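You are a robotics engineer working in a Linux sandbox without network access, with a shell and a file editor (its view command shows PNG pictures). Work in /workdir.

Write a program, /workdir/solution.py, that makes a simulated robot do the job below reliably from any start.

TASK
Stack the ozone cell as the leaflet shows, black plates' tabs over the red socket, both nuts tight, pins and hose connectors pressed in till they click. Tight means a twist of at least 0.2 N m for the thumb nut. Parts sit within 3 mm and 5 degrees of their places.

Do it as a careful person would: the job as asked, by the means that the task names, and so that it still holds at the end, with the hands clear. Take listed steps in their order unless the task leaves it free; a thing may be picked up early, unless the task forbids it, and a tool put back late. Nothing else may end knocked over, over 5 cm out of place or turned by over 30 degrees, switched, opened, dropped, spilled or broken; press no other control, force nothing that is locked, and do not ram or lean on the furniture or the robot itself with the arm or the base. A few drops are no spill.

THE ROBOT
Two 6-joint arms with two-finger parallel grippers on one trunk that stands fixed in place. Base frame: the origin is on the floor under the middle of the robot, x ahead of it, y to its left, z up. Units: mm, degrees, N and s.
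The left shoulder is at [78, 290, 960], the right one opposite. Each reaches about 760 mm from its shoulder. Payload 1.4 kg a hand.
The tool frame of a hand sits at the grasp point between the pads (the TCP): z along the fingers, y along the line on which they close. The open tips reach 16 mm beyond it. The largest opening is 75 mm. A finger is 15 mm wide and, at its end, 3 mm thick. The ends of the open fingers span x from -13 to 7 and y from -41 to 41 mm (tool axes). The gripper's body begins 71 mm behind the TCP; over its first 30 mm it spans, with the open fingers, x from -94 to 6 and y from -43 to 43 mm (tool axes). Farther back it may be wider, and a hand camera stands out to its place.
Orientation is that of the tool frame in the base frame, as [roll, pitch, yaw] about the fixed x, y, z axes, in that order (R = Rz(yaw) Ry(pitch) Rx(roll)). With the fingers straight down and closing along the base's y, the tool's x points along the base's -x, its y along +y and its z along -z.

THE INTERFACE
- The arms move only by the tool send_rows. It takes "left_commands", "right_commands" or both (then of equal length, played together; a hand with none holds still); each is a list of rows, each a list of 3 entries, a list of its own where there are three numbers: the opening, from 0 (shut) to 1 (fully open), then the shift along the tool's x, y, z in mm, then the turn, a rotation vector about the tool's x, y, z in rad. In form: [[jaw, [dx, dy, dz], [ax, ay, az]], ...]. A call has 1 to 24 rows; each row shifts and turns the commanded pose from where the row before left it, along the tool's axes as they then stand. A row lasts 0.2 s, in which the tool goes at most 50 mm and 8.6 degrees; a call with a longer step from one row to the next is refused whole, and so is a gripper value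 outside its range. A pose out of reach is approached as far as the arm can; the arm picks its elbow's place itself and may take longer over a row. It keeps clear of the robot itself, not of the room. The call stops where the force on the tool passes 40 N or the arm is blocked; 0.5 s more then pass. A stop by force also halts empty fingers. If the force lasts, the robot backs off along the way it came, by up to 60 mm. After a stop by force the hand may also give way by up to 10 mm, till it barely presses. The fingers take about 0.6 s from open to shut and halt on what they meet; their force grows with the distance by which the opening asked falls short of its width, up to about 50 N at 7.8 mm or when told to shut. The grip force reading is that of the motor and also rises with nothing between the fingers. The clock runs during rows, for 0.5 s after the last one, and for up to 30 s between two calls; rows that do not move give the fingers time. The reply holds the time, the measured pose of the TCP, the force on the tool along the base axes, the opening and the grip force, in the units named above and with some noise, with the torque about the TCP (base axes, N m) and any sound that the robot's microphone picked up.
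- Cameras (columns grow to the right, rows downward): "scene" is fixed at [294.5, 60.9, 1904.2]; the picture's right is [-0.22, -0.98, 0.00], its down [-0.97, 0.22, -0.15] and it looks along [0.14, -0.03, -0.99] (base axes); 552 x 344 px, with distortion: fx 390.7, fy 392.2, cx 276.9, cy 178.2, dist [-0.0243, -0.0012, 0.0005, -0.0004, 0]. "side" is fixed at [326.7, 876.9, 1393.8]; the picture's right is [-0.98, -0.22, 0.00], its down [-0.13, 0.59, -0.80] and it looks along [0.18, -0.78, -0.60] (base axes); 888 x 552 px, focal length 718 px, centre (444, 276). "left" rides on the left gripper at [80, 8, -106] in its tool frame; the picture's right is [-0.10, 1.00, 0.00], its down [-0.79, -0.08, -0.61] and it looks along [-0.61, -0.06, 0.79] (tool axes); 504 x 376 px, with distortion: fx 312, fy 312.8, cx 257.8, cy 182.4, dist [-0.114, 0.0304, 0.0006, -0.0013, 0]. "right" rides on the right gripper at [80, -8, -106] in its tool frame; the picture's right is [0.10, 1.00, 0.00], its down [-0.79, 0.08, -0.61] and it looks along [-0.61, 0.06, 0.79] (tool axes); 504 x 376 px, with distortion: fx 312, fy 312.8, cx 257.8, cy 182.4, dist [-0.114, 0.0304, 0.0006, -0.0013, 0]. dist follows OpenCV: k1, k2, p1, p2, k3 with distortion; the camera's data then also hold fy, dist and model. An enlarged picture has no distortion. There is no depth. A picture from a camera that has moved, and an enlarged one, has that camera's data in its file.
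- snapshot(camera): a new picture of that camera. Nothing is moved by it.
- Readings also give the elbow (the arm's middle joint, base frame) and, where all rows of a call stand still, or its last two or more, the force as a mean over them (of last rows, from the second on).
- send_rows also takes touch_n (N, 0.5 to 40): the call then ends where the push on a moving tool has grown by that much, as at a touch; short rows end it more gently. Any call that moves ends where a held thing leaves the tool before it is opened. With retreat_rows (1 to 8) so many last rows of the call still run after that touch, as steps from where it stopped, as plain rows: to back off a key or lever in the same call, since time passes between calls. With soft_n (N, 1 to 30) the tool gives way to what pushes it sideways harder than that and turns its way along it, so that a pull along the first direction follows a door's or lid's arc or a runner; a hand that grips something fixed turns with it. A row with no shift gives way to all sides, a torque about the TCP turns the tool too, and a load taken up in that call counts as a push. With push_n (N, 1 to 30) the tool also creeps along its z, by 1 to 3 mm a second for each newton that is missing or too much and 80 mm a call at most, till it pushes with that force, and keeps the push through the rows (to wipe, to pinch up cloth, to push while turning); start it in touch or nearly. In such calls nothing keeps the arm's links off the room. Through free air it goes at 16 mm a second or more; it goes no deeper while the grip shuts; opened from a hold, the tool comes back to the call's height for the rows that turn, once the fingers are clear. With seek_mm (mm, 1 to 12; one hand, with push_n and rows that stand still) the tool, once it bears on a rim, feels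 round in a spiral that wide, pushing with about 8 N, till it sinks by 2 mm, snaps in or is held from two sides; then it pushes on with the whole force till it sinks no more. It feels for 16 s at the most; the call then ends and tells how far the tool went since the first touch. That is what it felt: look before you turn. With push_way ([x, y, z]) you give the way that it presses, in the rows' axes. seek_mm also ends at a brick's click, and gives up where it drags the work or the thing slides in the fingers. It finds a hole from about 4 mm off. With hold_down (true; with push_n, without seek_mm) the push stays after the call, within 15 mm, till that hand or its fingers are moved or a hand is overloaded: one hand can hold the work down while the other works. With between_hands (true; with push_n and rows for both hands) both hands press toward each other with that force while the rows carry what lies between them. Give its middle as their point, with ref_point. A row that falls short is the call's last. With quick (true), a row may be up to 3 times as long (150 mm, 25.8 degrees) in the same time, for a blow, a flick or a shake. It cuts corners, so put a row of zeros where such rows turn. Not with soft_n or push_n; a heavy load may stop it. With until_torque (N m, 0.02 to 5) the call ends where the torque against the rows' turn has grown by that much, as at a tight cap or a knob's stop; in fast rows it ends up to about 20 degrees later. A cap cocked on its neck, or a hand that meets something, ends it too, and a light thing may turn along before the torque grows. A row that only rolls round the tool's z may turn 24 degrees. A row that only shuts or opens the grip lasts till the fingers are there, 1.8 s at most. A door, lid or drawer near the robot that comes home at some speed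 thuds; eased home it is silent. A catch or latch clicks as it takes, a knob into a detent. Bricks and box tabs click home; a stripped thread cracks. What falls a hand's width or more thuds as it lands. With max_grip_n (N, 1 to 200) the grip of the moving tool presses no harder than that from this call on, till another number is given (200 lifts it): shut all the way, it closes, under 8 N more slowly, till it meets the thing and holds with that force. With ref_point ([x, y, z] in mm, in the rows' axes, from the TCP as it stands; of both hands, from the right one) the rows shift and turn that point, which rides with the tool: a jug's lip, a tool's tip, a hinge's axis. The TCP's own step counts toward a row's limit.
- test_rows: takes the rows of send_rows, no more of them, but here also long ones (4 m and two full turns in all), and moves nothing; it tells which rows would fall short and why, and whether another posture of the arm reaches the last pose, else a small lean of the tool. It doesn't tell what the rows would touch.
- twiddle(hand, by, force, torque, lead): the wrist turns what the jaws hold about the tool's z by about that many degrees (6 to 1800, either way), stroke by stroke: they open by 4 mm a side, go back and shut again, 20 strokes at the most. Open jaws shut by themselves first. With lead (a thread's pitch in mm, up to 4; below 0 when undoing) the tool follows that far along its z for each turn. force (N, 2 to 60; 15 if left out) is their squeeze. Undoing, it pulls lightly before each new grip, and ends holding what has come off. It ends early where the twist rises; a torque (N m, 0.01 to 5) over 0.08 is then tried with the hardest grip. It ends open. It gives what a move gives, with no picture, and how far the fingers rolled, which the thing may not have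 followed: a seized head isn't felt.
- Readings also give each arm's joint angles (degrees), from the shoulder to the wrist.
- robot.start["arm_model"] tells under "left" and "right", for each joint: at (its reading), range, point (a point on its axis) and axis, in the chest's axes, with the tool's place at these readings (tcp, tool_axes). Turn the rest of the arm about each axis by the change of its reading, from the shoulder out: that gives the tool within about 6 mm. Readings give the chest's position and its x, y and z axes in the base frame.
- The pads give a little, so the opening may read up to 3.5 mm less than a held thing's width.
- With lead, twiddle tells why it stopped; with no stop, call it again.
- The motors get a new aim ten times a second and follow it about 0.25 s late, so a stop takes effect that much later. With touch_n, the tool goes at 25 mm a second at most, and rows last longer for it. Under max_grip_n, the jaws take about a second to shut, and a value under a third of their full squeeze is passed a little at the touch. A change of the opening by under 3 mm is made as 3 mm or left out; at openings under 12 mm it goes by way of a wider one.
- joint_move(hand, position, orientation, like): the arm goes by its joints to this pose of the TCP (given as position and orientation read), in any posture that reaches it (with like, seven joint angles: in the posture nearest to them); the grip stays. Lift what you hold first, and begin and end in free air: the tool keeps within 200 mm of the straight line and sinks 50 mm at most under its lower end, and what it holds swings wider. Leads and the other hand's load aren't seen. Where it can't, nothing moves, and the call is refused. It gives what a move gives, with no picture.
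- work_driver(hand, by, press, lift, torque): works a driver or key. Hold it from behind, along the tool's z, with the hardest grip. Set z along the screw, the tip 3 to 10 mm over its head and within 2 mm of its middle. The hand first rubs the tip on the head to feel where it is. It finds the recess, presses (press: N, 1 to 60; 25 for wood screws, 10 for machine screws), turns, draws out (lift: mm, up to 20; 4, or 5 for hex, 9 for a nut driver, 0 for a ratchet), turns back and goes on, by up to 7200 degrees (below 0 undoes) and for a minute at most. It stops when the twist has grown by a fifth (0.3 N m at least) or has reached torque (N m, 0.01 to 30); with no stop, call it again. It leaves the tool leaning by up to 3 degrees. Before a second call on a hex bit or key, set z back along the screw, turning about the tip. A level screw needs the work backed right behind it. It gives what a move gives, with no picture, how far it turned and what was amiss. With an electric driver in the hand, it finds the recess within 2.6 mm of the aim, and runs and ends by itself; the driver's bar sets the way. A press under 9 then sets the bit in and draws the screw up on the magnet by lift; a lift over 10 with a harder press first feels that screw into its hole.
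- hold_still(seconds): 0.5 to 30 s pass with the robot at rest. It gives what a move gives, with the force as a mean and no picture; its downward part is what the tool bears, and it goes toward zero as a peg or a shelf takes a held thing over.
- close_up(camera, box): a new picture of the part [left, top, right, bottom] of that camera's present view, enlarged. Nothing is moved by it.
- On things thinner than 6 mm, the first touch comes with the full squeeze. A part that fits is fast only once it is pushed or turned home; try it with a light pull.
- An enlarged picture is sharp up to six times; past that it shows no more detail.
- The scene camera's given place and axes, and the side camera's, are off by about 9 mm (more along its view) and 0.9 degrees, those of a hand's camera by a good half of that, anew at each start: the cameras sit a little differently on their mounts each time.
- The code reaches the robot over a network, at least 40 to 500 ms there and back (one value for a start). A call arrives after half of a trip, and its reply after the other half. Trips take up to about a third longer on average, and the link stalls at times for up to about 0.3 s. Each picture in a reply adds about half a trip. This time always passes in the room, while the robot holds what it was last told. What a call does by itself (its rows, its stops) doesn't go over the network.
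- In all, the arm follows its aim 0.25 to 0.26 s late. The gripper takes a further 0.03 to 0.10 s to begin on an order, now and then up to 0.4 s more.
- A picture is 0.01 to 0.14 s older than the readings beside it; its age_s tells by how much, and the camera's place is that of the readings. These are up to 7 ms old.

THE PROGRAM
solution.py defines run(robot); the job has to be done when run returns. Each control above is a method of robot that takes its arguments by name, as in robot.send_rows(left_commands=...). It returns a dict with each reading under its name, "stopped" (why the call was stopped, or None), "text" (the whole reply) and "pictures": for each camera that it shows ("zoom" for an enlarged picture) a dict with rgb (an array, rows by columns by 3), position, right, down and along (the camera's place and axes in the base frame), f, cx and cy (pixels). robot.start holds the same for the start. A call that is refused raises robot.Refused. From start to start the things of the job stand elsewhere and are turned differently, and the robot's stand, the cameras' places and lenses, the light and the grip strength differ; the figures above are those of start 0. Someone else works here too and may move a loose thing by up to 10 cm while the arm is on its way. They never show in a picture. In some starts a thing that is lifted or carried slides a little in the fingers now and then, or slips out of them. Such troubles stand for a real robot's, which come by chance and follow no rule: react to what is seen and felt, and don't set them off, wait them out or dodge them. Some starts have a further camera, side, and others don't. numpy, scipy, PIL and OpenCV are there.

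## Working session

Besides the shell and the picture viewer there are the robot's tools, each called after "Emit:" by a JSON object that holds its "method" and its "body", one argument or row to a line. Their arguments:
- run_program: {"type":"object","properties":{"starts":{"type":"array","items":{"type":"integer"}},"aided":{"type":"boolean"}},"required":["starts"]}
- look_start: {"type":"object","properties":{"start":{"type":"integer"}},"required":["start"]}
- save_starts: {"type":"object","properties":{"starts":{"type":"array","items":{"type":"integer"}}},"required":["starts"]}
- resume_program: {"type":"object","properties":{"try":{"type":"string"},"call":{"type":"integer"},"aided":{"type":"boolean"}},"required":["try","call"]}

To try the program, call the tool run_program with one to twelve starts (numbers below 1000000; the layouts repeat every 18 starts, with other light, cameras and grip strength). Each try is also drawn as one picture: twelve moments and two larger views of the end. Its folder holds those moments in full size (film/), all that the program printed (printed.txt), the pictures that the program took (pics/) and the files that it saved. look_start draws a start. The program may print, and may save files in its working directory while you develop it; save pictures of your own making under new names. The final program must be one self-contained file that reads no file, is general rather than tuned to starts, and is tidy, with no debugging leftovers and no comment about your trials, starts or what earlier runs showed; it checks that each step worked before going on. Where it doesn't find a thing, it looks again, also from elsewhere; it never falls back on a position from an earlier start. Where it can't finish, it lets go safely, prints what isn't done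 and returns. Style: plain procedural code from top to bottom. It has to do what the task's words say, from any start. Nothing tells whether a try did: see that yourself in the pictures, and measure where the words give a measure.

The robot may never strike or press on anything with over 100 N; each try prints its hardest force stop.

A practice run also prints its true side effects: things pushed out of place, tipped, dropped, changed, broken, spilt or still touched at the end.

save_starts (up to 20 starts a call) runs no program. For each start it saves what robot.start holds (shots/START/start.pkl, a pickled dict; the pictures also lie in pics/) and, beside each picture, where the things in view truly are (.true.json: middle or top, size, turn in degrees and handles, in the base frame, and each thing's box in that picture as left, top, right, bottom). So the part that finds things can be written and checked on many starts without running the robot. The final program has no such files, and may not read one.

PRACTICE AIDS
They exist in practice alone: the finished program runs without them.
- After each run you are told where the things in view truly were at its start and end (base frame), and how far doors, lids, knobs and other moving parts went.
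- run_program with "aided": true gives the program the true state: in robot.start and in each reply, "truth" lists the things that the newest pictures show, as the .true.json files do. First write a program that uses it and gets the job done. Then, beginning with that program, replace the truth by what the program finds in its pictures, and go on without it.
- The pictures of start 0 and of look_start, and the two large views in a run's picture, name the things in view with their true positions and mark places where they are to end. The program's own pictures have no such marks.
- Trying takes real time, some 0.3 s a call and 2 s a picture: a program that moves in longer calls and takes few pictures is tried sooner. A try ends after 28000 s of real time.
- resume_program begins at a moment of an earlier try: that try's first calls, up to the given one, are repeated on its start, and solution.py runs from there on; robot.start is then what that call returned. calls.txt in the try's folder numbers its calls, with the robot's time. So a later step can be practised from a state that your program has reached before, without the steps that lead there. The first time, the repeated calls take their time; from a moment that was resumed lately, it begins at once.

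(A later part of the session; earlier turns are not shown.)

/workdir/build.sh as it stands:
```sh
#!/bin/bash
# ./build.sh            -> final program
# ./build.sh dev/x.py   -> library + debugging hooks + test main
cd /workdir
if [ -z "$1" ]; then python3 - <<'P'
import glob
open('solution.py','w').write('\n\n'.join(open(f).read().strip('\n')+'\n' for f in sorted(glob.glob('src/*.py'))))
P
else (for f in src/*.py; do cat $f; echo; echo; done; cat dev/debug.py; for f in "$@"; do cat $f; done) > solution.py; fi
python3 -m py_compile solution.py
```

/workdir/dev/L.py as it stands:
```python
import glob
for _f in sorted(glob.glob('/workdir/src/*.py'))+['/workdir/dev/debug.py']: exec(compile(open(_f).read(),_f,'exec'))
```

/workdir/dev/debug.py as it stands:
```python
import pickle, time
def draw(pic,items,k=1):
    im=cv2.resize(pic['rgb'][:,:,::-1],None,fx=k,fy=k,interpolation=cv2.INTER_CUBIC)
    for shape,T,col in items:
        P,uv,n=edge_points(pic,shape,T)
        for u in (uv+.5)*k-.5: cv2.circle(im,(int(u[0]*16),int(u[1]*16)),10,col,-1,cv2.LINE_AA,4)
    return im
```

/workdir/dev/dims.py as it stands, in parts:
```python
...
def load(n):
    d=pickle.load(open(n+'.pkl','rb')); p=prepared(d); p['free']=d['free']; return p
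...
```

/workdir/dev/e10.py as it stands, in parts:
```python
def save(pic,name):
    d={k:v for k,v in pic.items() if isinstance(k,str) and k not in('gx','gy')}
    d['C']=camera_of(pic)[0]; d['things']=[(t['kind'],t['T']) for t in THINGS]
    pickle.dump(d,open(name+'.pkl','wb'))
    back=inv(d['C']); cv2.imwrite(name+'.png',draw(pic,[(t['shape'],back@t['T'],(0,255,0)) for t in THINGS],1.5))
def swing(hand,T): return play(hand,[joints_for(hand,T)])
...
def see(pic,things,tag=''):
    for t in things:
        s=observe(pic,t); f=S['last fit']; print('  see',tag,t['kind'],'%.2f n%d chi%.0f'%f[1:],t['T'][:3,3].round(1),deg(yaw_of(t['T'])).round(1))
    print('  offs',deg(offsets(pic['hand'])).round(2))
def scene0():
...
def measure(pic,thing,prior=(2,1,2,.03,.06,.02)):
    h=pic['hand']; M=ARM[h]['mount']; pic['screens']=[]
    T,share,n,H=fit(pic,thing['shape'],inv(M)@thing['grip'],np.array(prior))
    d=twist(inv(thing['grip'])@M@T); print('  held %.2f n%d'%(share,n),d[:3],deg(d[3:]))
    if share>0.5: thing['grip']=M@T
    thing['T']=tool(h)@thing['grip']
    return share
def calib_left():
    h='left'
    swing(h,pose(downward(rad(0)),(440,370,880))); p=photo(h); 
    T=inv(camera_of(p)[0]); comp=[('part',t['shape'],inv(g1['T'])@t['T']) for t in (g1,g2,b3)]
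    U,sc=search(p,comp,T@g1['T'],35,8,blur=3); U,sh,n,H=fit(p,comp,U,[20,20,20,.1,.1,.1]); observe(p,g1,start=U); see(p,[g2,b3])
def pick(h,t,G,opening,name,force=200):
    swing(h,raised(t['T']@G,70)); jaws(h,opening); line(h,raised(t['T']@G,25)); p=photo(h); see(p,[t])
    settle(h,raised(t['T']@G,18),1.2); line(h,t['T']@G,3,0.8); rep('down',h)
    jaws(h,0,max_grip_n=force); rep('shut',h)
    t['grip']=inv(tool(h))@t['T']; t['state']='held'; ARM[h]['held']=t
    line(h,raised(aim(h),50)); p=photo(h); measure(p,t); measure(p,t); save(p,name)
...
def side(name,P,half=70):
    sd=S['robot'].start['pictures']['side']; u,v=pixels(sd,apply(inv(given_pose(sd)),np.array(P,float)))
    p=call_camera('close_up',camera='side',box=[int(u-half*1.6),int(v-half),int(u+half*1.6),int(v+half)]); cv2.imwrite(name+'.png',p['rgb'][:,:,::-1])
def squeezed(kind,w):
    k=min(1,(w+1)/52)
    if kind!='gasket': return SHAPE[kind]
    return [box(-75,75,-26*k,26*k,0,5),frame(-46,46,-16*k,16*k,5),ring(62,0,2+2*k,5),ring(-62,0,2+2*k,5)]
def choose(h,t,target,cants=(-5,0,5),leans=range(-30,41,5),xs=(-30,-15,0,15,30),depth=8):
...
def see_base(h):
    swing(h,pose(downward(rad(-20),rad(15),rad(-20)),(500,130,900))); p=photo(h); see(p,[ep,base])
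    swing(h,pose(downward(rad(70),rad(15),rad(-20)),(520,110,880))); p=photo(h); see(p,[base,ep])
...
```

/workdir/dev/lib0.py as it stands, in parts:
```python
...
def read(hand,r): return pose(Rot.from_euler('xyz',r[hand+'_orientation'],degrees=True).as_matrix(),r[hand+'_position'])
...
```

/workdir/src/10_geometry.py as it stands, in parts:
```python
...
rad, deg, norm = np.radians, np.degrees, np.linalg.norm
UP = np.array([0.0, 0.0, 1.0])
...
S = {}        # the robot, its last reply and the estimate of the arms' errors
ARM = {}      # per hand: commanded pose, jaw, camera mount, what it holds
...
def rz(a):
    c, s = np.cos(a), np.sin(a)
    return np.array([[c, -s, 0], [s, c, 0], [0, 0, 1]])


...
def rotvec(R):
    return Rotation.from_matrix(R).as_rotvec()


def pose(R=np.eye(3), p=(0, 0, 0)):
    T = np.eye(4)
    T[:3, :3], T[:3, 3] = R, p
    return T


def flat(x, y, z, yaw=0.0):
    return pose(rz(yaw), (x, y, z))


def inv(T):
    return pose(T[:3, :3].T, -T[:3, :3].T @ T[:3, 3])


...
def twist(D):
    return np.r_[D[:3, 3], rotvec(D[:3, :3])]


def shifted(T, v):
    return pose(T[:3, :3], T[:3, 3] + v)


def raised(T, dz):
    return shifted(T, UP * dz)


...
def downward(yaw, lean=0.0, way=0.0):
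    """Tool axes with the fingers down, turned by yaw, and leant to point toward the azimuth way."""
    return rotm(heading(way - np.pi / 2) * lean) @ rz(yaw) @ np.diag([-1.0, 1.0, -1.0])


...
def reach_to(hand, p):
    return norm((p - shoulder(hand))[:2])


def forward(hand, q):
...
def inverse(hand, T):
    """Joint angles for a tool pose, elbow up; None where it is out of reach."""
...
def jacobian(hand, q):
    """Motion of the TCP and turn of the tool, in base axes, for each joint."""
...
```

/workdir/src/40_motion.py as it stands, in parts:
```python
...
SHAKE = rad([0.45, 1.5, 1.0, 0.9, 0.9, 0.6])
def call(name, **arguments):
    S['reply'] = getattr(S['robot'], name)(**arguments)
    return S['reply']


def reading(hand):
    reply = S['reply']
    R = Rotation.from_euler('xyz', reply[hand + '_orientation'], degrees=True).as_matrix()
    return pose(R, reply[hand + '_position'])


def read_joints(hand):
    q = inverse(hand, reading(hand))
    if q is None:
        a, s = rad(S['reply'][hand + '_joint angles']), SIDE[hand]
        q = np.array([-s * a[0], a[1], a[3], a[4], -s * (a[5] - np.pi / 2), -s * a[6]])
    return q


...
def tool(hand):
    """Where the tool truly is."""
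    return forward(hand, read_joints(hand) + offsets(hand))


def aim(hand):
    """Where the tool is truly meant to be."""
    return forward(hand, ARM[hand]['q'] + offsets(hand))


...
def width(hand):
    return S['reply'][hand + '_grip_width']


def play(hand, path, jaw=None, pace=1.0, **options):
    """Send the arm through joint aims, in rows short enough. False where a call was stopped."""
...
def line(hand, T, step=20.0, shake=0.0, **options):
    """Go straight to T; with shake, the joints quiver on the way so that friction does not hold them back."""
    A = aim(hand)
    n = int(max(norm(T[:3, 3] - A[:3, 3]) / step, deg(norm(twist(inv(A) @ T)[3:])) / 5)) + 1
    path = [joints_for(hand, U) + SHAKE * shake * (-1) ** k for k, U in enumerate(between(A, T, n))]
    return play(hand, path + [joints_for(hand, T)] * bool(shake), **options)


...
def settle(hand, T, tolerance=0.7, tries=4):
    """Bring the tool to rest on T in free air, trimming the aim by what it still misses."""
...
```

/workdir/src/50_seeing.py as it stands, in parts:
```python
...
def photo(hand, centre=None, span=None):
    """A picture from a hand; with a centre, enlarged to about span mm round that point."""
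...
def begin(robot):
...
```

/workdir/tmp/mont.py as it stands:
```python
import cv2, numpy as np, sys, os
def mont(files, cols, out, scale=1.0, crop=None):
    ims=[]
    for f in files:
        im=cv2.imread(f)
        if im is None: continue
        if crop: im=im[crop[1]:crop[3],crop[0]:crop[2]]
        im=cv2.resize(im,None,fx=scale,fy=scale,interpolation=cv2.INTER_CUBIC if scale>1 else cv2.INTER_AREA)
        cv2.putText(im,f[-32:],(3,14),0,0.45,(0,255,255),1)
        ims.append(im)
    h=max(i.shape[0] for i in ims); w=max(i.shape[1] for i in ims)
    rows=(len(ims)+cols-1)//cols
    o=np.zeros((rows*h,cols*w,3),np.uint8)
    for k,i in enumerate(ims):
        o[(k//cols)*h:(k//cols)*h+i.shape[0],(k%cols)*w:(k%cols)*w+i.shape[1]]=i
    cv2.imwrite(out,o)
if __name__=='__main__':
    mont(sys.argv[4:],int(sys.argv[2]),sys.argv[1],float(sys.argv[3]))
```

Emit:
{"method": "run_program", "body": {
  "starts": [0]
}}

```text
start 0: the program ran to its end; ended at 1205 s after 337 calls; force stops 0; side effects: none; picture: runs/010_start0/film.png
truly, at the start (base frame, mm): cell gasket middle [444.0, 368.0, 759.0], turned -89.0 degrees; anode plate middle [610.0, 387.0, 758.0], turned -89.0 degrees; cell gasket middle [527.0, 369.0, 759.0], turned -89.0 degrees; cathode plate middle [693.0, 388.0, 758.0], turned -89.0 degrees; cell gasket middle [400.0, -180.0, 759.0], turned -90.0 degrees; anode plate middle [649.0, -163.0, 758.0], turned -90.0 degrees; cell gasket middle [483.0, -180.0, 759.0], turned -90.0 degrees; cathode plate middle [566.0, -163.0, 758.0], turned -90.0 degrees; cell gasket middle [717.0, 22.0, 759.0], turned -90.0 degrees; end plate middle [667.0, 190.0, 749.0], turned 94.0 degrees; spacer bush middle [481.0, -63.0, 745.0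], turned 43.0 degrees; spacer bush middle [380.0, 376.0, 745.0], turned -109.0 degrees; thumb nut middle [440.0, -18.0, 748.0], turned 90.0 degrees; hose connector middle [364.0, -434.0, 748.0], turned -147.0 degrees; red terminal pin middle [471.0, -353.0, 787.0], turned -158.0 degrees; thumb nut middle [413.0, 33.0, 748.0], turned 88.0 degrees
truly, at the end (base frame, mm): cell gasket middle [534.0, 94.0, 782.0], turned -106.0 degrees; anode plate middle [610.0, 387.0, 758.0], turned -89.0 degrees; cell gasket middle [527.0, 369.0, 759.0], turned -89.0 degrees; cathode plate middle [693.0, 388.0, 758.0], turned -89.0 degrees; cell gasket middle [400.0, -180.0, 759.0], turned -90.0 degrees; anode plate middle [649.0, -163.0, 758.0], turned -90.0 degrees; cell gasket middle [483.0, -180.0, 759.0], turned -90.0 degrees; cathode plate middle [566.0, -163.0, 758.0], turned -90.0 degrees; cell gasket middle [717.0, 22.0, 759.0], turned -90.0 degrees; end plate middle [667.0, 190.0, 749.0], turned 94.0 degrees; spacer bush middle [481.0, -63.0, 745.0], turned 43.0 degrees; spacer bush middle [380.0, 376.0, 745.0], turned -109.0 degrees; thumb nut middle [440.0, -18.0, 748.0], turned 90.0 degrees; hose connector middle [364.0, -434.0, 748.0], turned -147.0 degrees; red terminal pin middle [471.0, -353.0, 787.0], turned -158.0 degrees; thumb nut middle [413.0, 33.0, 748.0], turned 88.0 degrees
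iss [-2.7 -1.8 -2.6] F [1.8, -0.1, 0.0] w 66.0 0.0 
shut left t 21.3 tool [444.9 368.2 769. ] miss [-0.5 -0.9 -2. ] F [-0.4, 0.0, 0.1] w 44.4 9.7 
  held 0.34 n270 [-1.55  0.71 -0.92] [ 0.3  -1.31  0.19]
  held 0.34 n270 [-1.55  0.71 -0.92] [ 0.3  -1.31  0.19]
  held 0.74 n288 [ 0.58 -0.93 -5.01] [ 0.42 -1.01  0.35]
  see  base 0.89 n252 chi1 [552.9  90.5 740.4] 89.9
  offs [ 0.14 -2.02  2.77 -2.87 -0.63 -2.51]
settled left t 60.3 tool [551.4  90.9 856.9] miss [0.3 0.1 0.4] F [1.4, -1.3, -0.5] w 44.4 9.0 
  held 0.78 n290 [ 0.57 -0.01 -1.59] [-0.78  0.02 -0.25]
down left t 64.7 tool [553.7  91.  845.5] miss [-1.  -0.5 -3.5] F [-3.7, -0.2, -0.3] w 51.4 14.2 
  held 0.33 n317 [-1.56 -1.48  2.09] [-0.35  0.43 -0.06]
rel [ 0.27 -0.78 86.51 -0.01 -0.    0.  ]
0.8 1 (-4,0,0)->no -5.9,-6.1,96.2 w52 | (-3,0,0)->IN -1.1,-0.1,79.1 w52 | (-2,0,0)->IN -1.3,-1.0,84.9 w52 | (2,0,0)->no 2.4,-5.7,92.8 w52 | (3,0,0)->no 0.6,-6.0,92.6 w52 | (4,0,0)->no 3.0,-2.8,92.6 w52 | (0,-4,0)->no -2.0,-7.3,91.9 w52 | (0,-3,0)->no -2.3,-6.7,90.5 w52 | (0,-2,0)->no -0.9,-5.9,90.3 w52 | (0,2,0)->no 0.5,-1.0,87.4 w52 | (0,3,0)->no -0.2,-0.1,87.1 w52 | (0,4,0)->no -1.1,2.0,88.4 w52 | (0,0,-3)->no -0.7,-0.6,88.6 w52 | (0,0,-2)->no -1.4,-1.8,88.0 w52 | (0,0,2)->no -0.4,-2.6,90.1 w52 | (0,0,3)->no -0.3,-4.2,90.3 w52
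  held 0.22 n331 [-0.5   0.16  1.8 ] [-0.02  1.57  0.41]
0 3 (-4,0,0)->no -4.1,0.8,90.1 w52 | (-3,0,0)->no -3.2,0.3,90.3 w52 | (-2,0,0)->no -2.5,0.4,90.4 w52 | (2,0,0)->no 1.1,-3.3,91.9 w52 | (3,0,0)->no 2.4,-2.0,92.4 w52 | (4,0,0)->no 3.4,-0.7,91.9 w52 | (0,-4,0)->IN -0.5,-1.7,82.9 w52 | (0,-3,0)->no -0.2,-3.4,92.9 w52 | (0,-2,0)->no -1.5,-3.9,92.3 w52 | (0,2,0)->no 0.1,0.3,92.0 w52 | (0,3,0)->no -0.2,2.3,91.9 w52 | (0,4,0)->no -0.2,3.0,91.8 w52 | (0,0,-3)->IN -0.6,1.3,83.1 w0 | (0,0,-2)->no -0.6,0.4,87.6 w0 | (0,0,2)->no -0.5,-0.5,87.2 w0 | (0,0,3)->no -0.3,-2.3,91.1 w0
  held 0.22 n203 [ 1.73 -0.16  1.16] [-0.01  2.62  1.38]
1.3 0.8 (-4,0,0)->IN -2.9,-0.6,83.7 w0 | (-3,0,0)->IN -3.2,5.9,74.3 w0 | (-2,0,0)->IN -0.5,3.4,75.2 w0 | (2,0,0)->IN 3.1,3.2,79.8 w0 | (3,0,0)->IN 4.4,0.7,81.4 w0 | (4,0,0)->IN 3.4,-1.6,85.2 w0 | (0,-4,0)->IN -0.4,-4.8,81.6 w0 | (0,-3,0)->IN 1.3,-0.6,79.5 w0 | (0,-2,0)->IN 1.4,-3.0,82.5 w0 | (0,2,0)->IN 0.7,2.2,85.7 w0 | (0,3,0)->IN 0.0,0.7,83.7 w0 | (0,4,0)->IN 0.7,6.7,82.8 w0 | (0,0,-3)->no -0.8,-0.3,87.3 w0 | (0,0,-2)->IN 1.3,1.8,79.3 w0 | (0,0,2)->IN 0.2,-2.4,86.6 w0 | (0,0,3)->IN 0.0,-1.7,85.0 w0
  held 0.27 n193 [-0.67  0.22 -1.1 ] [-0.02 -1.01 -0.05]
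```

```bash
cd /workdir && R=runs/010_start0; head -12 $R/printed.txt; python3 tmp/mont.py tmp/m1.png 3 0.7 $R/a{1,2,3,4}.png $R/s{0,1}.png
```

```text
  see  gasket 0.97 n192 chi2 [527.  369.  756.9] 91.0
  see  black plate 0.64 n251 chi1 [610.  370.  756.9] 91.1
  offs [ 0.8  -1.87  2.22 -2.27  0.36 -1.92]
  see  end plate 0.88 n190 chi3 [667.2 190.4 740. ] 94.3
  see  base 0.90 n602 chi10 [553.6  89.7 740.2] 89.8
  offs [-0.24 -1.74  2.73 -2.9  -0.54 -2.42]
  see  base 0.75 n459 chi1 [553.5  89.8 740.2] 89.8
  see  end plate 0.77 n190 chi8 [667.3 190.6 739.8] 93.7
  offs [-0.51 -2.02  3.01 -2.98 -0.76 -2.96]
[(np.float64(14.000594417225422), -10, 0, 0, 0, np.float64(6.7)), (15.0, -15, 0, 0, 0, np.float64(11.5))]
  see  gasket 1.00 n293 chi5 [444.4 367.4 757. ] 90.7
  offs [ 0.1  -2.02  2.6  -2.89 -0.56 -2.48]
```

View /workdir/tmp/m1.png

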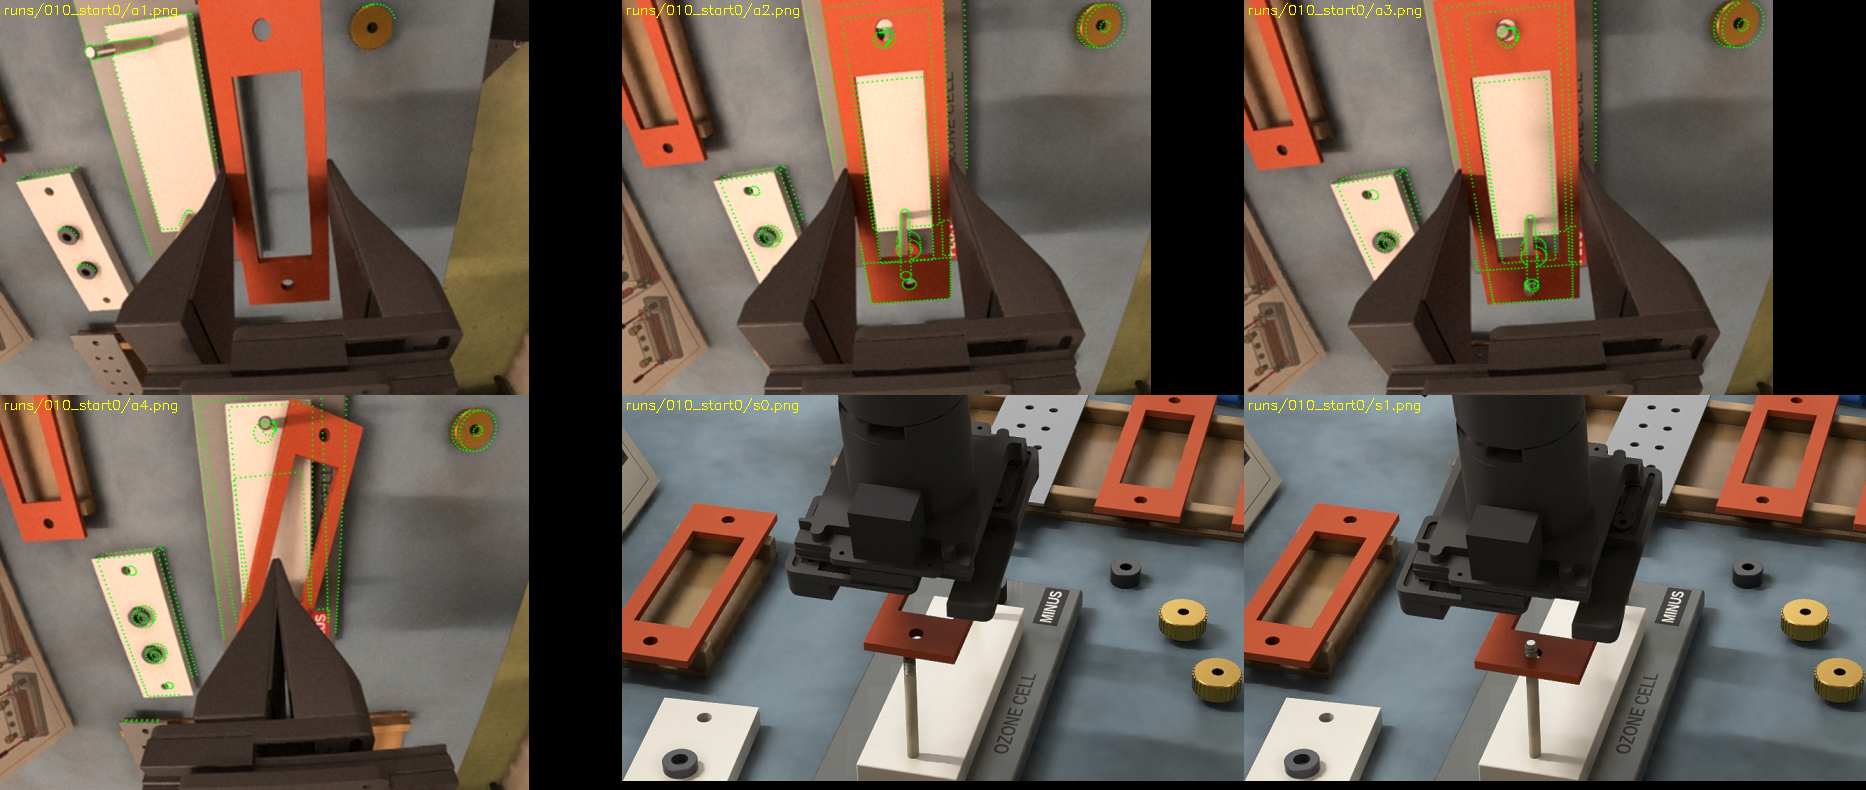

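```bash
cd /workdir && cat >> dev/e10.py <<'E'
def resync(h): ARM[h]['q']=read_joints(h); ARM[h]['trim']=np.zeros(6)
def extra(r): return ' / '.join(l for l in r['text'].split('\n') if not l.startswith(('left','right','chest','clock')))
def seek(h,push=5,mm=5,rows=2,**kw):
    way=(tool(h)[:3,:3].T@-UP).tolist()
    r=call('send_rows',**{h+'_commands':[[ARM[h]['jaw'],[0,0,0],[0,0,0]]]*rows},push_n=push,push_way=way,**({'seek_mm':mm} if mm else {}),**kw); resync(h); return r
def arc(h,T,dz):
    q=inverse(h,T); q[1]-=dz/reach_to(h,T[:3,3]); return forward(h,q)
E
cat > dev/e12.py <<'E'
def run(robot):
    begin(robot); scene0(); h='left'; base['T']=flat(551,90,740,rad(90)); t=g1
    calib_left(); see_base(h)
    G=choose(h,g1,base['T'],cants=(0,))
    pick(h,g1,G,66,'a0',200); g1['shape']=squeezed('gasket',width(h))
    goal=lambda z:raised(base['T'],z)@inv(g1['grip'])
    line(h,raised(aim(h),60)); swing(h,shifted(goal(110),[-75,0,0])); settle(h,shifted(goal(105),[-75,0,0])); p=photo(h); measure(p,g1); see(p,[base]); save(p,'a1')
    line(h,goal(105))
    rel=lambda:twist(inv(base['T'])@tool(h)@t['grip'])[:3].round(1)
    def out():
        resync(h); r=rel(); line(h,base['T']@flat(r[0],r[1],108)@inv(t['grip']),8)
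        g1['shape']=squeezed('gasket',width(h)); p=photo(h); measure(p,g1); return p
    for dx,dy in [(0,0),(1,0),(-1,0),(2,0),(-2,0),(0,1),(0,-1),(0,2),(0,-2),(0,3),(0,-3)]:
        T=base['T']@flat(dx,dy,94)@inv(t['grip']); settle(h,arc(h,T,8),0.5,6); a=rel()
        q=ARM[h]['q'].copy(); q[1]+=(8+6)/530+rad(0.6); play(h,[q],pace=0.05)
        print('arc',dx,dy,a,rel(),width(h),S['reply'][h+'_force']); q[1]-=(8+6)/530+rad(1.4); play(h,[q],pace=0.05)
    out()
    for k,(dx,dy) in enumerate([(3,0),(0,3),(-3,-2),(0,-4)]):
        T=base['T']@flat(dx,dy,101)@inv(t['grip']); settle(h,T,0.5,6); a=rel(); c=S['reply']['clock']
        r=seek(h); print('seek',dx,dy,a,rel(),width(h),r['clock']-c,r['stopped'],extra(r)); side('s%d'%k,[553,90,810]); save(out(),'b%d'%k)
E
./build.sh dev/e10.py dev/e12.py
```

```text
(no output)
```

Emit:
{"method": "run_program", "body": {
  "starts": [0]
}}

```text
start 0: the program ran to its end; ended at 535 s after 153 calls; force stops 0; side effects: cell gasket is still touched; picture: runs/011_start0/film.png
truly, at the start (base frame, mm): cell gasket middle [444.0, 368.0, 759.0], turned -89.0 degrees; anode plate middle [610.0, 387.0, 758.0], turned -89.0 degrees; cell gasket middle [527.0, 369.0, 759.0], turned -89.0 degrees; cathode plate middle [693.0, 388.0, 758.0], turned -89.0 degrees; cell gasket middle [400.0, -180.0, 759.0], turned -90.0 degrees; anode plate middle [649.0, -163.0, 758.0], turned -90.0 degrees; cell gasket middle [483.0, -180.0, 759.0], turned -90.0 degrees; cathode plate middle [566.0, -163.0, 758.0], turned -90.0 degrees; cell gasket middle [717.0, 22.0, 759.0], turned -90.0 degrees; end plate middle [667.0, 190.0, 749.0], turned 94.0 degrees; spacer bush middle [481.0, -63.0, 745.0], turned 43.0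 degrees; spacer bush middle [380.0, 376.0, 745.0], turned -109.0 degrees; thumb nut middle [440.0, -18.0, 748.0], turned 90.0 degrees; hose connector middle [364.0, -434.0, 748.0], turned -147.0 degrees; red terminal pin middle [471.0, -353.0, 787.0], turned -158.0 degrees; thumb nut middle [413.0, 33.0, 748.0], turned 88.0 degrees
truly, at the end (base frame, mm): cell gasket middle [553.0, 93.0, 841.0], turned -90.0 degrees; anode plate middle [610.0, 387.0, 758.0], turned -89.0 degrees; cell gasket middle [527.0, 369.0, 759.0], turned -89.0 degrees; cathode plate middle [693.0, 388.0, 758.0], turned -89.0 degrees; cell gasket middle [400.0, -180.0, 759.0], turned -90.0 degrees; anode plate middle [649.0, -163.0, 758.0], turned -90.0 degrees; cell gasket middle [483.0, -180.0, 759.0], turned -90.0 degrees; cathode plate middle [566.0, -163.0, 758.0], turned -90.0 degrees; cell gasket middle [717.0, 22.0, 759.0], turned -90.0 degrees; end plate middle [667.0, 190.0, 749.0], turned 94.0 degrees; spacer bush middle [481.0, -63.0, 745.0], turned 43.0 degrees; spacer bush middle [380.0, 376.0, 745.0], turned -109.0 degrees; thumb nut middle [440.0, -18.0, 748.0], turned 90.0 degrees; hose connector middle [364.0, -434.0, 748.0], turned -147.0 degrees; red terminal pin middle [471.0, -353.0, 787.0], turned -158.0 degrees; thumb nut middle [413.0, 33.0, 748.0], turned 88.0 degrees
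.26 -1.87  3.05 -3.23 -0.56 -2.66]
[(15.0, -15, 0, 0, 0, np.float64(10.9)), (np.float64(16.026293079596662), -10, 0, 0, 0, np.float64(6.0))]
  see  gasket 1.00 n297 chi3 [444.4 367.6 757. ] 90.8
  offs [ 0.14 -1.99  2.68 -3.07 -0.34 -2.34]
down left t 23.2 tool [444.7 367.3 768.3] miss [-0.4  0.2 -0.8] F [-0.5, -0.9, -0.3] w 66.0 0.2 
shut left t 24.8 tool [445.8 368.  769. ] miss [-1.4 -0.4 -1.5] F [0.5, 1.0, 0.1] w 37.2 48.3 
  held 0.27 n233 [-1.45  1.13  1.29] [ 0.43  0.11 -0.24]
  held 0.27 n233 [-1.45  1.13  1.29] [ 0.43  0.11 -0.24]
  held 0.92 n269 [-1.24 -1.59  0.46] [ 0.87 -0.29 -0.1 ]
  see  base 0.93 n276 chi1 [553.3  90.1 740.4] 90.0
  offs [ 0.19 -1.89  2.77 -3.05 -0.56 -2.42]
arc 0 0 [-0.8 -1.4 99.8] [-0.5 -0.  85.7] 50.2 [-3.6, -0.5, 0.1]
arc 1 0 [-0.3 -0.2 98. ] [ 1.  -0.5 92.1] 51.0 [0.3, -0.1, -0.6]
arc -1 0 [ -0.5  -3.2 102.3] [-0.  -1.3 91.3] 51.0 [3.4, -0.5, -0.8]
arc 2 0 [ 0.8 -1.1 97.4] [ 1.1 -0.6 88.9] 51.0 [0.4, 1.2, -0.6]
arc -2 0 [ -2.4  -1.3 101. ] [-2.3 -1.6 99.1] 51.0 [0.6, -0.3, 2.1]
arc 0 1 [ 0.2 -0.4 98.5] [ 0.  -0.4 90.2] 51.0 [-0.3, -0.5, 0.7]
arc 0 -1 [  0.7  -2.7 100.9] [ 1.5 -1.7 91.8] 51.0 [-2.0, -0.3, -1.0]
arc 0 2 [ -0.3  -0.6 101.5] [-0.4 -0.5 93.2] 51.0 [-1.9, 0.8, -0.2]
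arc 0 -2 [ -0.   -3.3 101.9] [-0.  -0.6 86.7] 51.0 [-2.7, 0.8, 0.2]
arc 0 3 [ -0.3   1.3 102.1] [-0.   2.7 98.6] 51.0 [-2.6, 0.7, 1.3]
arc 0 -3 [  0.3  -5.8 103.9] [-0.4 -4.5 98.9] 51.0 [-5.0, 2.0, 2.4]
  held 0.87 n303 [ 0.03 -0.11 -0.47] [ 0.03 -0.2   0.34]
seek 3 0 [  2.8   1.  101.9] [ 1.2 -1.6 99.8] 51.0 17.80000000000001 None the left tool went since the first touch: [1.6, 0.2, 2.0]
  held 0.85 n302 [ 0.03 -0.03  0.07] [-0.08 -0.42  0.04]
seek 0 3 [  3.1  16.7 100.2] [ 4.9 14.5 99.4] 51.0 17.899999999999977 None the left tool went since the first touch: [1.2, -0.1, 1.1]
  held 0.83 n300 [ 0.05  0.07 -0.27] [-0.37 -0.44 -0.05]
seek -3 -2 [-1.   0.6 90.3] [-2.   0.2 41.3] 51.0 11.100000000000023 stopped in row 2 (left hand): it sank and bears again, or is held from two sides; the commanded pose is now the measured one the left tool went since the first touch: [0.2, 0.2, -39.9] / stopped in row 2 (left hand): it sank and bears again, or is held from two sides; the commanded pose is now the measured one
  held 0.84 n300 [ 0.   -0.   -0.05] [ 0.08 -0.1   0.02]
seek 0 -4 [ 1.1 -3.  99.4] [ 2.5 -5.2 99.7] 51.0 17.399999999999977 None the left tool went since the first touch: [1.5, 0.0, 1.9]
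  held 0.85 n300 [ 0.03 -0.07  0.17] [ 0.09 -0.13  0.02]
```

```bash
cd /workdir
cat > dev/e13.py <<'E'
def run(robot):
    begin(robot); h='left'; rng=np.random.default_rng(0); log=[]
    for P,R in (((540,100,880),downward(rad(-90),rad(10),rad(90))),((450,380,860),downward(rad(60))),((640,300,860),downward(0,rad(40),0))):
        T=pose(R,P); swing(h,T); q0=ARM[h]['q'].copy(); print(deg(q0))
        B=rad([.3,.9,.5,.4,.4,.25])
        for sg in ([1,1,1,-1,1,1],[-1,1,-1,1,-1,-1]):
          for trav,rows in ((3,1),(3,4),(5,1),(5,3),(5,10)):
            E=[]
            for k in range(6):
                q=q0+rng.uniform(-1,1,6)*rad(.4); s=np.array(sg); a=q-s*B*trav
                play(h,[a,a]+[a+(q-a)*(i+1)/rows for i in range(rows)]); E.append(deg(q-read_joints(h))*s)
            E=np.array(E); log.append((q0,sg,trav,rows,E)); print(sg[0],trav,rows,E.mean(0),E.std(0))
    pickle.dump(log,open('log.pkl','wb'))
E
./build.sh dev/e10.py dev/e13.py
```

```text
(no output)
```

Emit:
{"method": "run_program", "body": {
  "starts": [0]
}}

```text
start 0: the program crashed; ended at 0 s after 0 calls; force stops 0; side effects: none; picture: runs/012_start0/film.png
truly, at the start (base frame, mm): cell gasket middle [444.0, 368.0, 759.0], turned -89.0 degrees; anode plate middle [610.0, 387.0, 758.0], turned -89.0 degrees; cell gasket middle [527.0, 369.0, 759.0], turned -89.0 degrees; cathode plate middle [693.0, 388.0, 758.0], turned -89.0 degrees; cell gasket middle [400.0, -180.0, 759.0], turned -90.0 degrees; anode plate middle [649.0, -163.0, 758.0], turned -90.0 degrees; cell gasket middle [483.0, -180.0, 759.0], turned -90.0 degrees; cathode plate middle [566.0, -163.0, 758.0], turned -90.0 degrees; cell gasket middle [717.0, 22.0, 759.0], turned -90.0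 degrees; end plate middle [667.0, 190.0, 749.0], turned 94.0 degrees; spacer bush middle [481.0, -63.0, 745.0], turned 43.0 degrees; spacer bush middle [380.0, 376.0, 745.0], turned -109.0 degrees; thumb nut middle [440.0, -18.0, 748.0], turned 90.0 degrees; hose connector middle [364.0, -434.0, 748.0], turned -147.0 degrees; red terminal pin middle [471.0, -353.0, 787.0], turned -158.0 degrees; thumb nut middle [413.0, 33.0, 748.0], turned 88.0 degrees
truly, at the end (base frame, mm): cell gasket middle [444.0, 368.0, 759.0], turned -89.0 degrees; anode plate middle [610.0, 387.0, 758.0], turned -89.0 degrees; cell gasket middle [527.0, 369.0, 759.0], turned -89.0 degrees; cathode plate middle [693.0, 388.0, 758.0], turned -89.0 degrees; cell gasket middle [400.0, -180.0, 759.0], turned -90.0 degrees; anode plate middle [649.0, -163.0, 758.0], turned -90.0 degrees; cell gasket middle [483.0, -180.0, 759.0], turned -90.0 degrees; cathode plate middle [566.0, -163.0, 758.0], turned -90.0 degrees; cell gasket middle [717.0, 22.0, 759.0], turned -90.0 degrees; end plate middle [667.0, 190.0, 749.0], turned 94.0 degrees; spacer bush middle [481.0, -63.0, 745.0], turned 43.0 degrees; spacer bush middle [380.0, 376.0, 745.0], turned -109.0 degrees; thumb nut middle [440.0, -18.0, 748.0], turned 90.0 degrees; hose connector middle [364.0, -434.0, 748.0], turned -147.0 degrees; red terminal pin middle [471.0, -353.0, 787.0], turned -158.0 degrees; thumb nut middle [413.0, 33.0, 748.0], turned 88.0 degrees
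Traceback (most recent call last):
  File "solution.py", line 817, in run
    T=pose(R,P); swing(h,T); q0=ARM[h]['q'].copy(); print(deg(q0))
                 ~~~~~^^^^^
  File "solution.py", line 734, in swing
    def swing(hand,T): return play(hand,[joints_for(hand,T)])
                                         ~~~~~~~~~~^^^^^^^^
  File "solution.py", line 488, in joints_for
    raise Trouble('a pose is out of reach')
<run_path>.Trouble: a pose is out of reach
```

```bash
cd /workdir && sed -i 's/((540,100,880),downward(rad(-90),rad(10),rad(90)))/((545,100,860),downward(rad(90),rad(15),rad(-90)))/' dev/e13.py && ./build.sh dev/e10.py dev/e13.py && python3 - <<'E'
exec(open('/workdir/dev/L.py').read())
for P,R in (((545,100,860),downward(rad(90),rad(15),rad(-90))),((450,380,860),downward(rad(60))),((640,300,860),downward(0,rad(40),0))): print(deg(inverse('left',pose(R,P))).round(1))
E
```

```text
[ -13.3   57.3   50.8   68.3   14.6 -103.7]
[ 16.   38.7  80.2  61.2  -0.  -44. ]
[ 0.  47.8 70.9 21.3 -0.   0. ]
```

Emit:
{"method": "run_program", "body": {
  "starts": [0]
}}

```text
start 0: the program ran to its end; ended at 338 s after 183 calls; force stops 0; side effects: none; picture: runs/013_start0/film.png
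truly, at the start (base frame, mm): cell gasket middle [444.0, 368.0, 759.0], turned -89.0 degrees; anode plate middle [610.0, 387.0, 758.0], turned -89.0 degrees; cell gasket middle [527.0, 369.0, 759.0], turned -89.0 degrees; cathode plate middle [693.0, 388.0, 758.0], turned -89.0 degrees; cell gasket middle [400.0, -180.0, 759.0], turned -90.0 degrees; anode plate middle [649.0, -163.0, 758.0], turned -90.0 degrees; cell gasket middle [483.0, -180.0, 759.0], turned -90.0 degrees; cathode plate middle [566.0, -163.0, 758.0], turned -90.0 degrees; cell gasket middle [717.0, 22.0, 759.0], turned -90.0 degrees; end plate middle [667.0, 190.0, 749.0], turned 94.0 degrees; spacer bush middle [481.0, -63.0, 745.0], turned 43.0 degrees; spacer bush middle [380.0, 376.0, 745.0], turned -109.0 degrees; thumb nut middle [440.0, -18.0, 748.0], turned 90.0 degrees; hose connector middle [364.0, -434.0, 748.0], turned -147.0 degrees; red terminal pin middle [471.0, -353.0, 787.0], turned -158.0 degrees; thumb nut middle [413.0, 33.0, 748.0], turned 88.0 degrees
truly, at the end (base frame, mm): cell gasket middle [444.0, 368.0, 759.0], turned -89.0 degrees; anode plate middle [610.0, 387.0, 758.0], turned -89.0 degrees; cell gasket middle [527.0, 369.0, 759.0], turned -89.0 degrees; cathode plate middle [693.0, 388.0, 758.0], turned -89.0 degrees; cell gasket middle [400.0, -180.0, 759.0], turned -90.0 degrees; anode plate middle [649.0, -163.0, 758.0], turned -90.0 degrees; cell gasket middle [483.0, -180.0, 759.0], turned -90.0 degrees; cathode plate middle [566.0, -163.0, 758.0], turned -90.0 degrees; cell gasket middle [717.0, 22.0, 759.0], turned -90.0 degrees; end plate middle [667.0, 190.0, 749.0], turned 94.0 degrees; spacer bush middle [481.0, -63.0, 745.0], turned 43.0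 degrees; spacer bush middle [380.0, 376.0, 745.0], turned -109.0 degrees; thumb nut middle [440.0, -18.0, 748.0], turned 90.0 degrees; hose connector middle [364.0, -434.0, 748.0], turned -147.0 degrees; red terminal pin middle [471.0, -353.0, 787.0], turned -158.0 degrees; thumb nut middle [413.0, 33.0, 748.0], turned 88.0 degrees
[ -13.28   57.34   50.79   68.34   14.59 -103.73]
1 3 1 [ 0.26  1.25 -0.65 -0.55  0.28  0.31] [0.05 0.22 0.32 0.16 0.1  0.14]
1 3 4 [ 0.2   0.91 -0.13 -0.18  0.42  0.37] [0.04 0.15 0.29 0.25 0.09 0.09]
1 5 1 [ 0.19  0.83 -0.09 -0.07  0.35  0.23] [0.09 0.19 0.54 0.33 0.07 0.05]
1 5 3 [0.12 0.64 0.15 0.05 0.31 0.16] [0.07 0.23 0.41 0.34 0.1  0.12]
1 5 10 [ 0.17  0.94 -0.13 -0.09  0.51  0.3 ] [0.03 0.17 0.29 0.29 0.08 0.14]
-1 3 1 [0.34 1.13 0.72 0.44 0.28 0.19] [0.06 0.27 0.48 0.31 0.11 0.09]
-1 3 4 [ 0.25  0.55 -0.12 -0.02  0.38  0.24] [0.08 0.25 0.48 0.32 0.07 0.18]
-1 5 1 [0.34 1.54 0.97 0.49 0.21 0.18] [0.09 0.41 0.59 0.48 0.13 0.1 ]
-1 5 3 [0.21 0.92 0.64 0.34 0.33 0.33] [0.07 0.27 0.41 0.25 0.11 0.1 ]
-1 5 10 [ 0.33  0.79  0.07 -0.1   0.57  0.55] [0.05 0.31 0.39 0.21 0.07 0.1 ]
[ 16.    38.7   80.15  61.15   0.   -44.  ]
1 3 1 [0.02 0.97 0.86 0.55 0.2  0.01] [0.06 0.2  0.47 0.26 0.09 0.06]
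1 3 4 [0.08 0.8  0.46 0.47 0.22 0.01] [0.17 0.12 0.17 0.18 0.17 0.19]
1 5 1 [ 0.22  1.09 -0.06 -0.03  0.12  0.14] [0.15 0.2  0.33 0.33 0.07 0.14]
1 5 3 [0.05 0.73 0.38 0.41 0.21 0.04] [0.11 0.13 0.39 0.32 0.07 0.09]
1 5 10 [0.07 0.89 0.4  0.43 0.34 0.17] [0.04 0.23 0.2  0.11 0.11 0.07]
-1 3 1 [ 0.39  0.99  0.15 -0.16  0.21  0.41] [0.06 0.25 0.35 0.23 0.1  0.09]
-1 3 4 [ 0.35  0.7  -0.02 -0.3   0.34  0.4 ] [0.08 0.13 0.19 0.1  0.18 0.15]
-1 5 1 [0.34 0.97 0.39 0.01 0.24 0.38] [0.12 0.23 0.34 0.18 0.08 0.16]
-1 5 3 [ 0.36  0.87  0.35 -0.01  0.31  0.42] [0.04 0.24 0.32 0.21 0.13 0.06]
-1 5 10 [ 0.39  1.19  0.44 -0.19  0.36  0.59] [0.05 0.2  0.2  0.22 0.12 0.1 ]
[ 0.   47.76 70.93 21.3  -0.    0.  ]
1 3 1 [ 0.27  2.02 -0.24  0.32  0.17  0.08] [0.06 0.17 0.12 0.15 0.09 0.11]
1 3 4 [ 0.11  1.76 -0.35  0.27  0.19  0.13] [0.07 0.17 0.42 0.33 0.12 0.11]
1 5 1 [ 0.03  1.62 -0.18  0.35  0.06  0.05] [0.09 0.18 0.36 0.21 0.15 0.08]
1 5 3 [0.1  1.23 0.25 0.78 0.28 0.26] [0.08 0.18 0.38 0.29 0.1  0.09]
1 5 10 [ 0.16  1.47 -0.06  0.5   0.34  0.24] [0.05 0.1  0.26 0.22 0.09 0.12]
-1 3 1 [ 0.3   1.4   0.22 -0.27  0.32  0.25] [0.07 0.16 0.35 0.35 0.08 0.08]
-1 3 4 [0.26 1.59 0.83 0.1  0.27 0.16] [0.03 0.27 0.4  0.24 0.09 0.09]
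-1 5 1 [0.25 1.84 1.12 0.32 0.04 0.07] [0.08 0.11 0.41 0.28 0.07 0.06]
-1 5 3 [0.23 1.7  1.45 0.57 0.26 0.21] [0.08 0.14 0.2  0.16 0.16 0.07]
-1 5 10 [0.29 1.48 0.92 0.34 0.29 0.3 ] [0.06 0.21 0.22 0.14 0.15 0.06]
```

```bash
cd /workdir && python3 - <<'E'
exec(open('/workdir/dev/L.py').read())
np.set_printoptions(precision=2,suppress=True,linewidth=170)
for q0,sg,trav,rows,E in pickle.load(open('runs/013_start0/log.pkl','rb')):
    J=jacobian('left',q0); X=(rad(E)*sg)@J.T; R=rz(q0[0]); X=np.c_[X[:,:3]@R,deg(X[:,3:]@R)]
    print(sg[0],trav,rows,X.mean(0),X.std(0,ddof=1))
E
grep -n "orientation" runs/013_start0/calls.txt | head -3; head -c 600 runs/013_start0/calls.txt
```

```text
1 3 1 [-1.46  1.54 -7.59 -0.26  1.07 -0.06] [0.79 0.6  1.26 0.11 0.15 0.12]
1 3 4 [-1.77  0.61 -6.79 -0.4   0.87 -0.19] [0.62 0.47 1.59 0.1  0.21 0.07]
1 5 1 [-1.3   0.77 -6.34 -0.34  0.76 -0.06] [1.15 0.84 1.28 0.07 0.16 0.09]
1 5 3 [-1.54  0.24 -5.84 -0.3   0.71 -0.05] [0.46 0.45 0.45 0.11 0.18 0.09]
1 5 10 [-1.45  0.13 -6.86 -0.49  0.82 -0.15] [0.29 0.42 0.8  0.08 0.14 0.14]
-1 3 1 [-1.   -2.32 -6.99  0.27  0.91 -0.14] [0.6  0.57 1.22 0.12 0.12 0.1 ]
-1 3 4 [-1.55 -1.26 -5.92  0.36  0.71  0.  ] [0.4  0.64 0.2  0.07 0.1  0.12]
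-1 5 1 [-0.83 -2.49 -9.23  0.2   1.1  -0.15] [0.52 0.64 1.75 0.15 0.26 0.1 ]
-1 5 3 [-0.26 -1.01 -5.54  0.31  0.7   0.13] [0.67 0.66 1.17 0.11 0.17 0.1 ]
-1 5 10 [-0.7  -1.42 -7.29  0.54  0.75  0.23] [0.68 0.61 1.78 0.08 0.2  0.09]
1 3 1 [-3.98 -0.41 -9.78 -0.2   1.28  0.02] [1.28 0.52 0.87 0.09 0.09 0.12]
1 3 4 [-1.85 -0.06 -7.08 -0.22  0.79  0.07] [0.33 0.82 1.04 0.18 0.1  0.17]
1 5 1 [-1.62  1.26 -6.83 -0.12  1.05  0.08] [0.83 1.24 1.51 0.08 0.26 0.07]
1 5 3 [-1.58 -0.27 -6.33 -0.21  0.7   0.01] [0.7  0.8  0.97 0.07 0.08 0.08]
1 5 10 [-1.97 -0.39 -7.4  -0.34  0.87 -0.1 ] [0.42 0.31 0.97 0.12 0.16 0.06]
-1 3 1 [-0.22 -2.34 -6.12  0.21  0.67  0.01] [0.63 0.44 0.5  0.11 0.14 0.08]
-1 3 4 [-0.03 -1.67 -5.04  0.34  0.42  0.05] [0.58 0.34 0.79 0.2  0.12 0.12]
-1 5 1 [ 0.38 -1.87 -5.03  0.24  0.58  0.04] [0.83 0.98 0.97 0.09 0.08 0.15]
-1 5 3 [ 0.41 -1.84 -4.58  0.31  0.51  0.06] [0.61 0.26 0.71 0.14 0.19 0.09]
-1 5 10 [ 1.17 -1.97 -6.48  0.36  0.56  0.2 ] [0.6  0.38 0.88 0.14 0.16 0.09]
1 3 1 [ -1.19   2.34 -17.56  -0.08   1.46   0.11] [0.54 0.64 1.3  0.11 0.12 0.09]
1 3 4 [ -0.35   0.72 -14.35  -0.06   1.13  -0.11] [0.96 0.47 0.76 0.06 0.16 0.12]
1 5 1 [ -0.63   0.2  -13.89  -0.01   1.08  -0.05] [0.78 0.57 0.94 0.1  0.06 0.07]
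1 5 3 [ -0.46   0.43 -11.98  -0.05   0.7   -0.28] [0.75 0.9  1.05 0.09 0.12 0.04]
1 5 10 [ -0.42   0.8  -12.9   -0.11   0.91  -0.25] [0.46 0.41 0.76 0.07 0.04 0.11]
-1 3 1 [ -0.35  -2.27 -11.65   0.09   0.9    0.1 ] [0.22 0.53 0.93 0.09 0.17 0.1 ]
-1 3 4 [  0.88  -2.01 -10.44   0.11   0.86   0.03] [0.74 0.63 0.83 0.08 0.12 0.13]
-1 5 1 [  1.03  -2.42 -11.54  -0.01   1.04  -0.17] [0.9  0.8  1.41 0.04 0.09 0.07]
-1 5 3 [ 1.94 -1.73 -8.59  0.06  0.82  0.1 ] [0.55 0.73 1.49 0.13 0.18 0.07]
-1 5 10 [ 0.59 -2.36 -9.32  0.03  0.9   0.12] [0.5  0.5  1.37 0.1  0.18 0.12]
1 3.4 s send_rows
2 4.6 s send_rows
3 5.8 s send_rows
4 7.0 s send_rows
5 8.2 s send_rows
6 9.5 s send_rows
7 10.7 s send_rows
8 12.6 s send_rows
9 14.4 s send_rows
10 16.2 s send_rows
11 18.1 s send_rows
12 19.9 s send_rows
13 21.7 s send_rows
14 23.1 s send_rows
15 24.7 s send_rows
16 26.3 s send_rows
17 28.0 s send_rows
18 29.4 s send_rows
19 31.0 s send_rows
20 32.9 s send_rows
21 34.7 s send_rows
22 36.3 s send_rows
23 38.1 s send_rows
24 39.7 s send_rows
25 41.6 s send_rows
26 44.7 s send_rows
27 47.9 s send_rows
28 50.9 s send_rows
29 53.9 s send_rows
30 57.2 s send_rows
31 60.2 s send_
```

```bash
cd /workdir && cat > dev/e13.py <<'E'
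def run(robot):
    begin(robot); h='left'; rng=np.random.default_rng(0)
    def err(q):
        T=reading(h); U=forward(h,q); R=rz(q[0]); return np.r_[(U[:3,3]-T[:3,3])@R,deg(rotvec(U[:3,:3]@T[:3,:3].T)@R)]
    for P,R in (((545,100,860),downward(rad(90),rad(15),rad(-90))),((450,380,860),downward(rad(60)))):
        T=pose(R,P); swing(h,T); q0=ARM[h]['q'].copy(); E=[err(q0)]
        for k in range(12): call('hold_still',seconds=0.5); E.append(err(q0))
        E=np.array(E); print(E[:4]); print('noise',E[3:].std(0,ddof=1))
        B=rad([.3,.9,.5,.4,.4,.25]); s=np.array([1,1,1,-1,1,1])
        for trav,rows,pw in ((4,2,1),(4,5,1),(4,10,1),(4,16,1),(4,10,2),(3,16,2),(7,16,1)):
            E=[];F=[]
            for k in range(8):
                q=q0+rng.uniform(-1,1,6)*rad(.4); a=q-s*B*trav
                play(h,[a,a,a,a]+[q+(a-q)*(1-(i+1)/rows)**pw for i in range(rows)]); F.append(err(q)); call('hold_still',seconds=1); E.append(err(q))
            E=np.array(E); print(trav,rows,pw,E.mean(0),E.std(0,ddof=1),'late',np.abs(E-F)[:,:3].mean(0))
        for amp,rows in ((1,23),(.8,23),(.6,23),(.8,12)):
            E=[];F=[]
            for k in range(8):
                q=q0+rng.uniform(-1,1,6)*rad(.6)
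                play(h,[q+SHAKE*amp*(1-i/rows*.75)*(-1)**(i-rows) for i in range(rows)]+[q]); F.append(err(q)); call('hold_still',seconds=1); E.append(err(q))
            E=np.array(E); print('dither',amp,rows,E.mean(0),E.std(0,ddof=1),'late',np.abs(E-F)[:,:3].mean(0))
E
./build.sh dev/e10.py dev/e13.py
```

```text
(no output)
```

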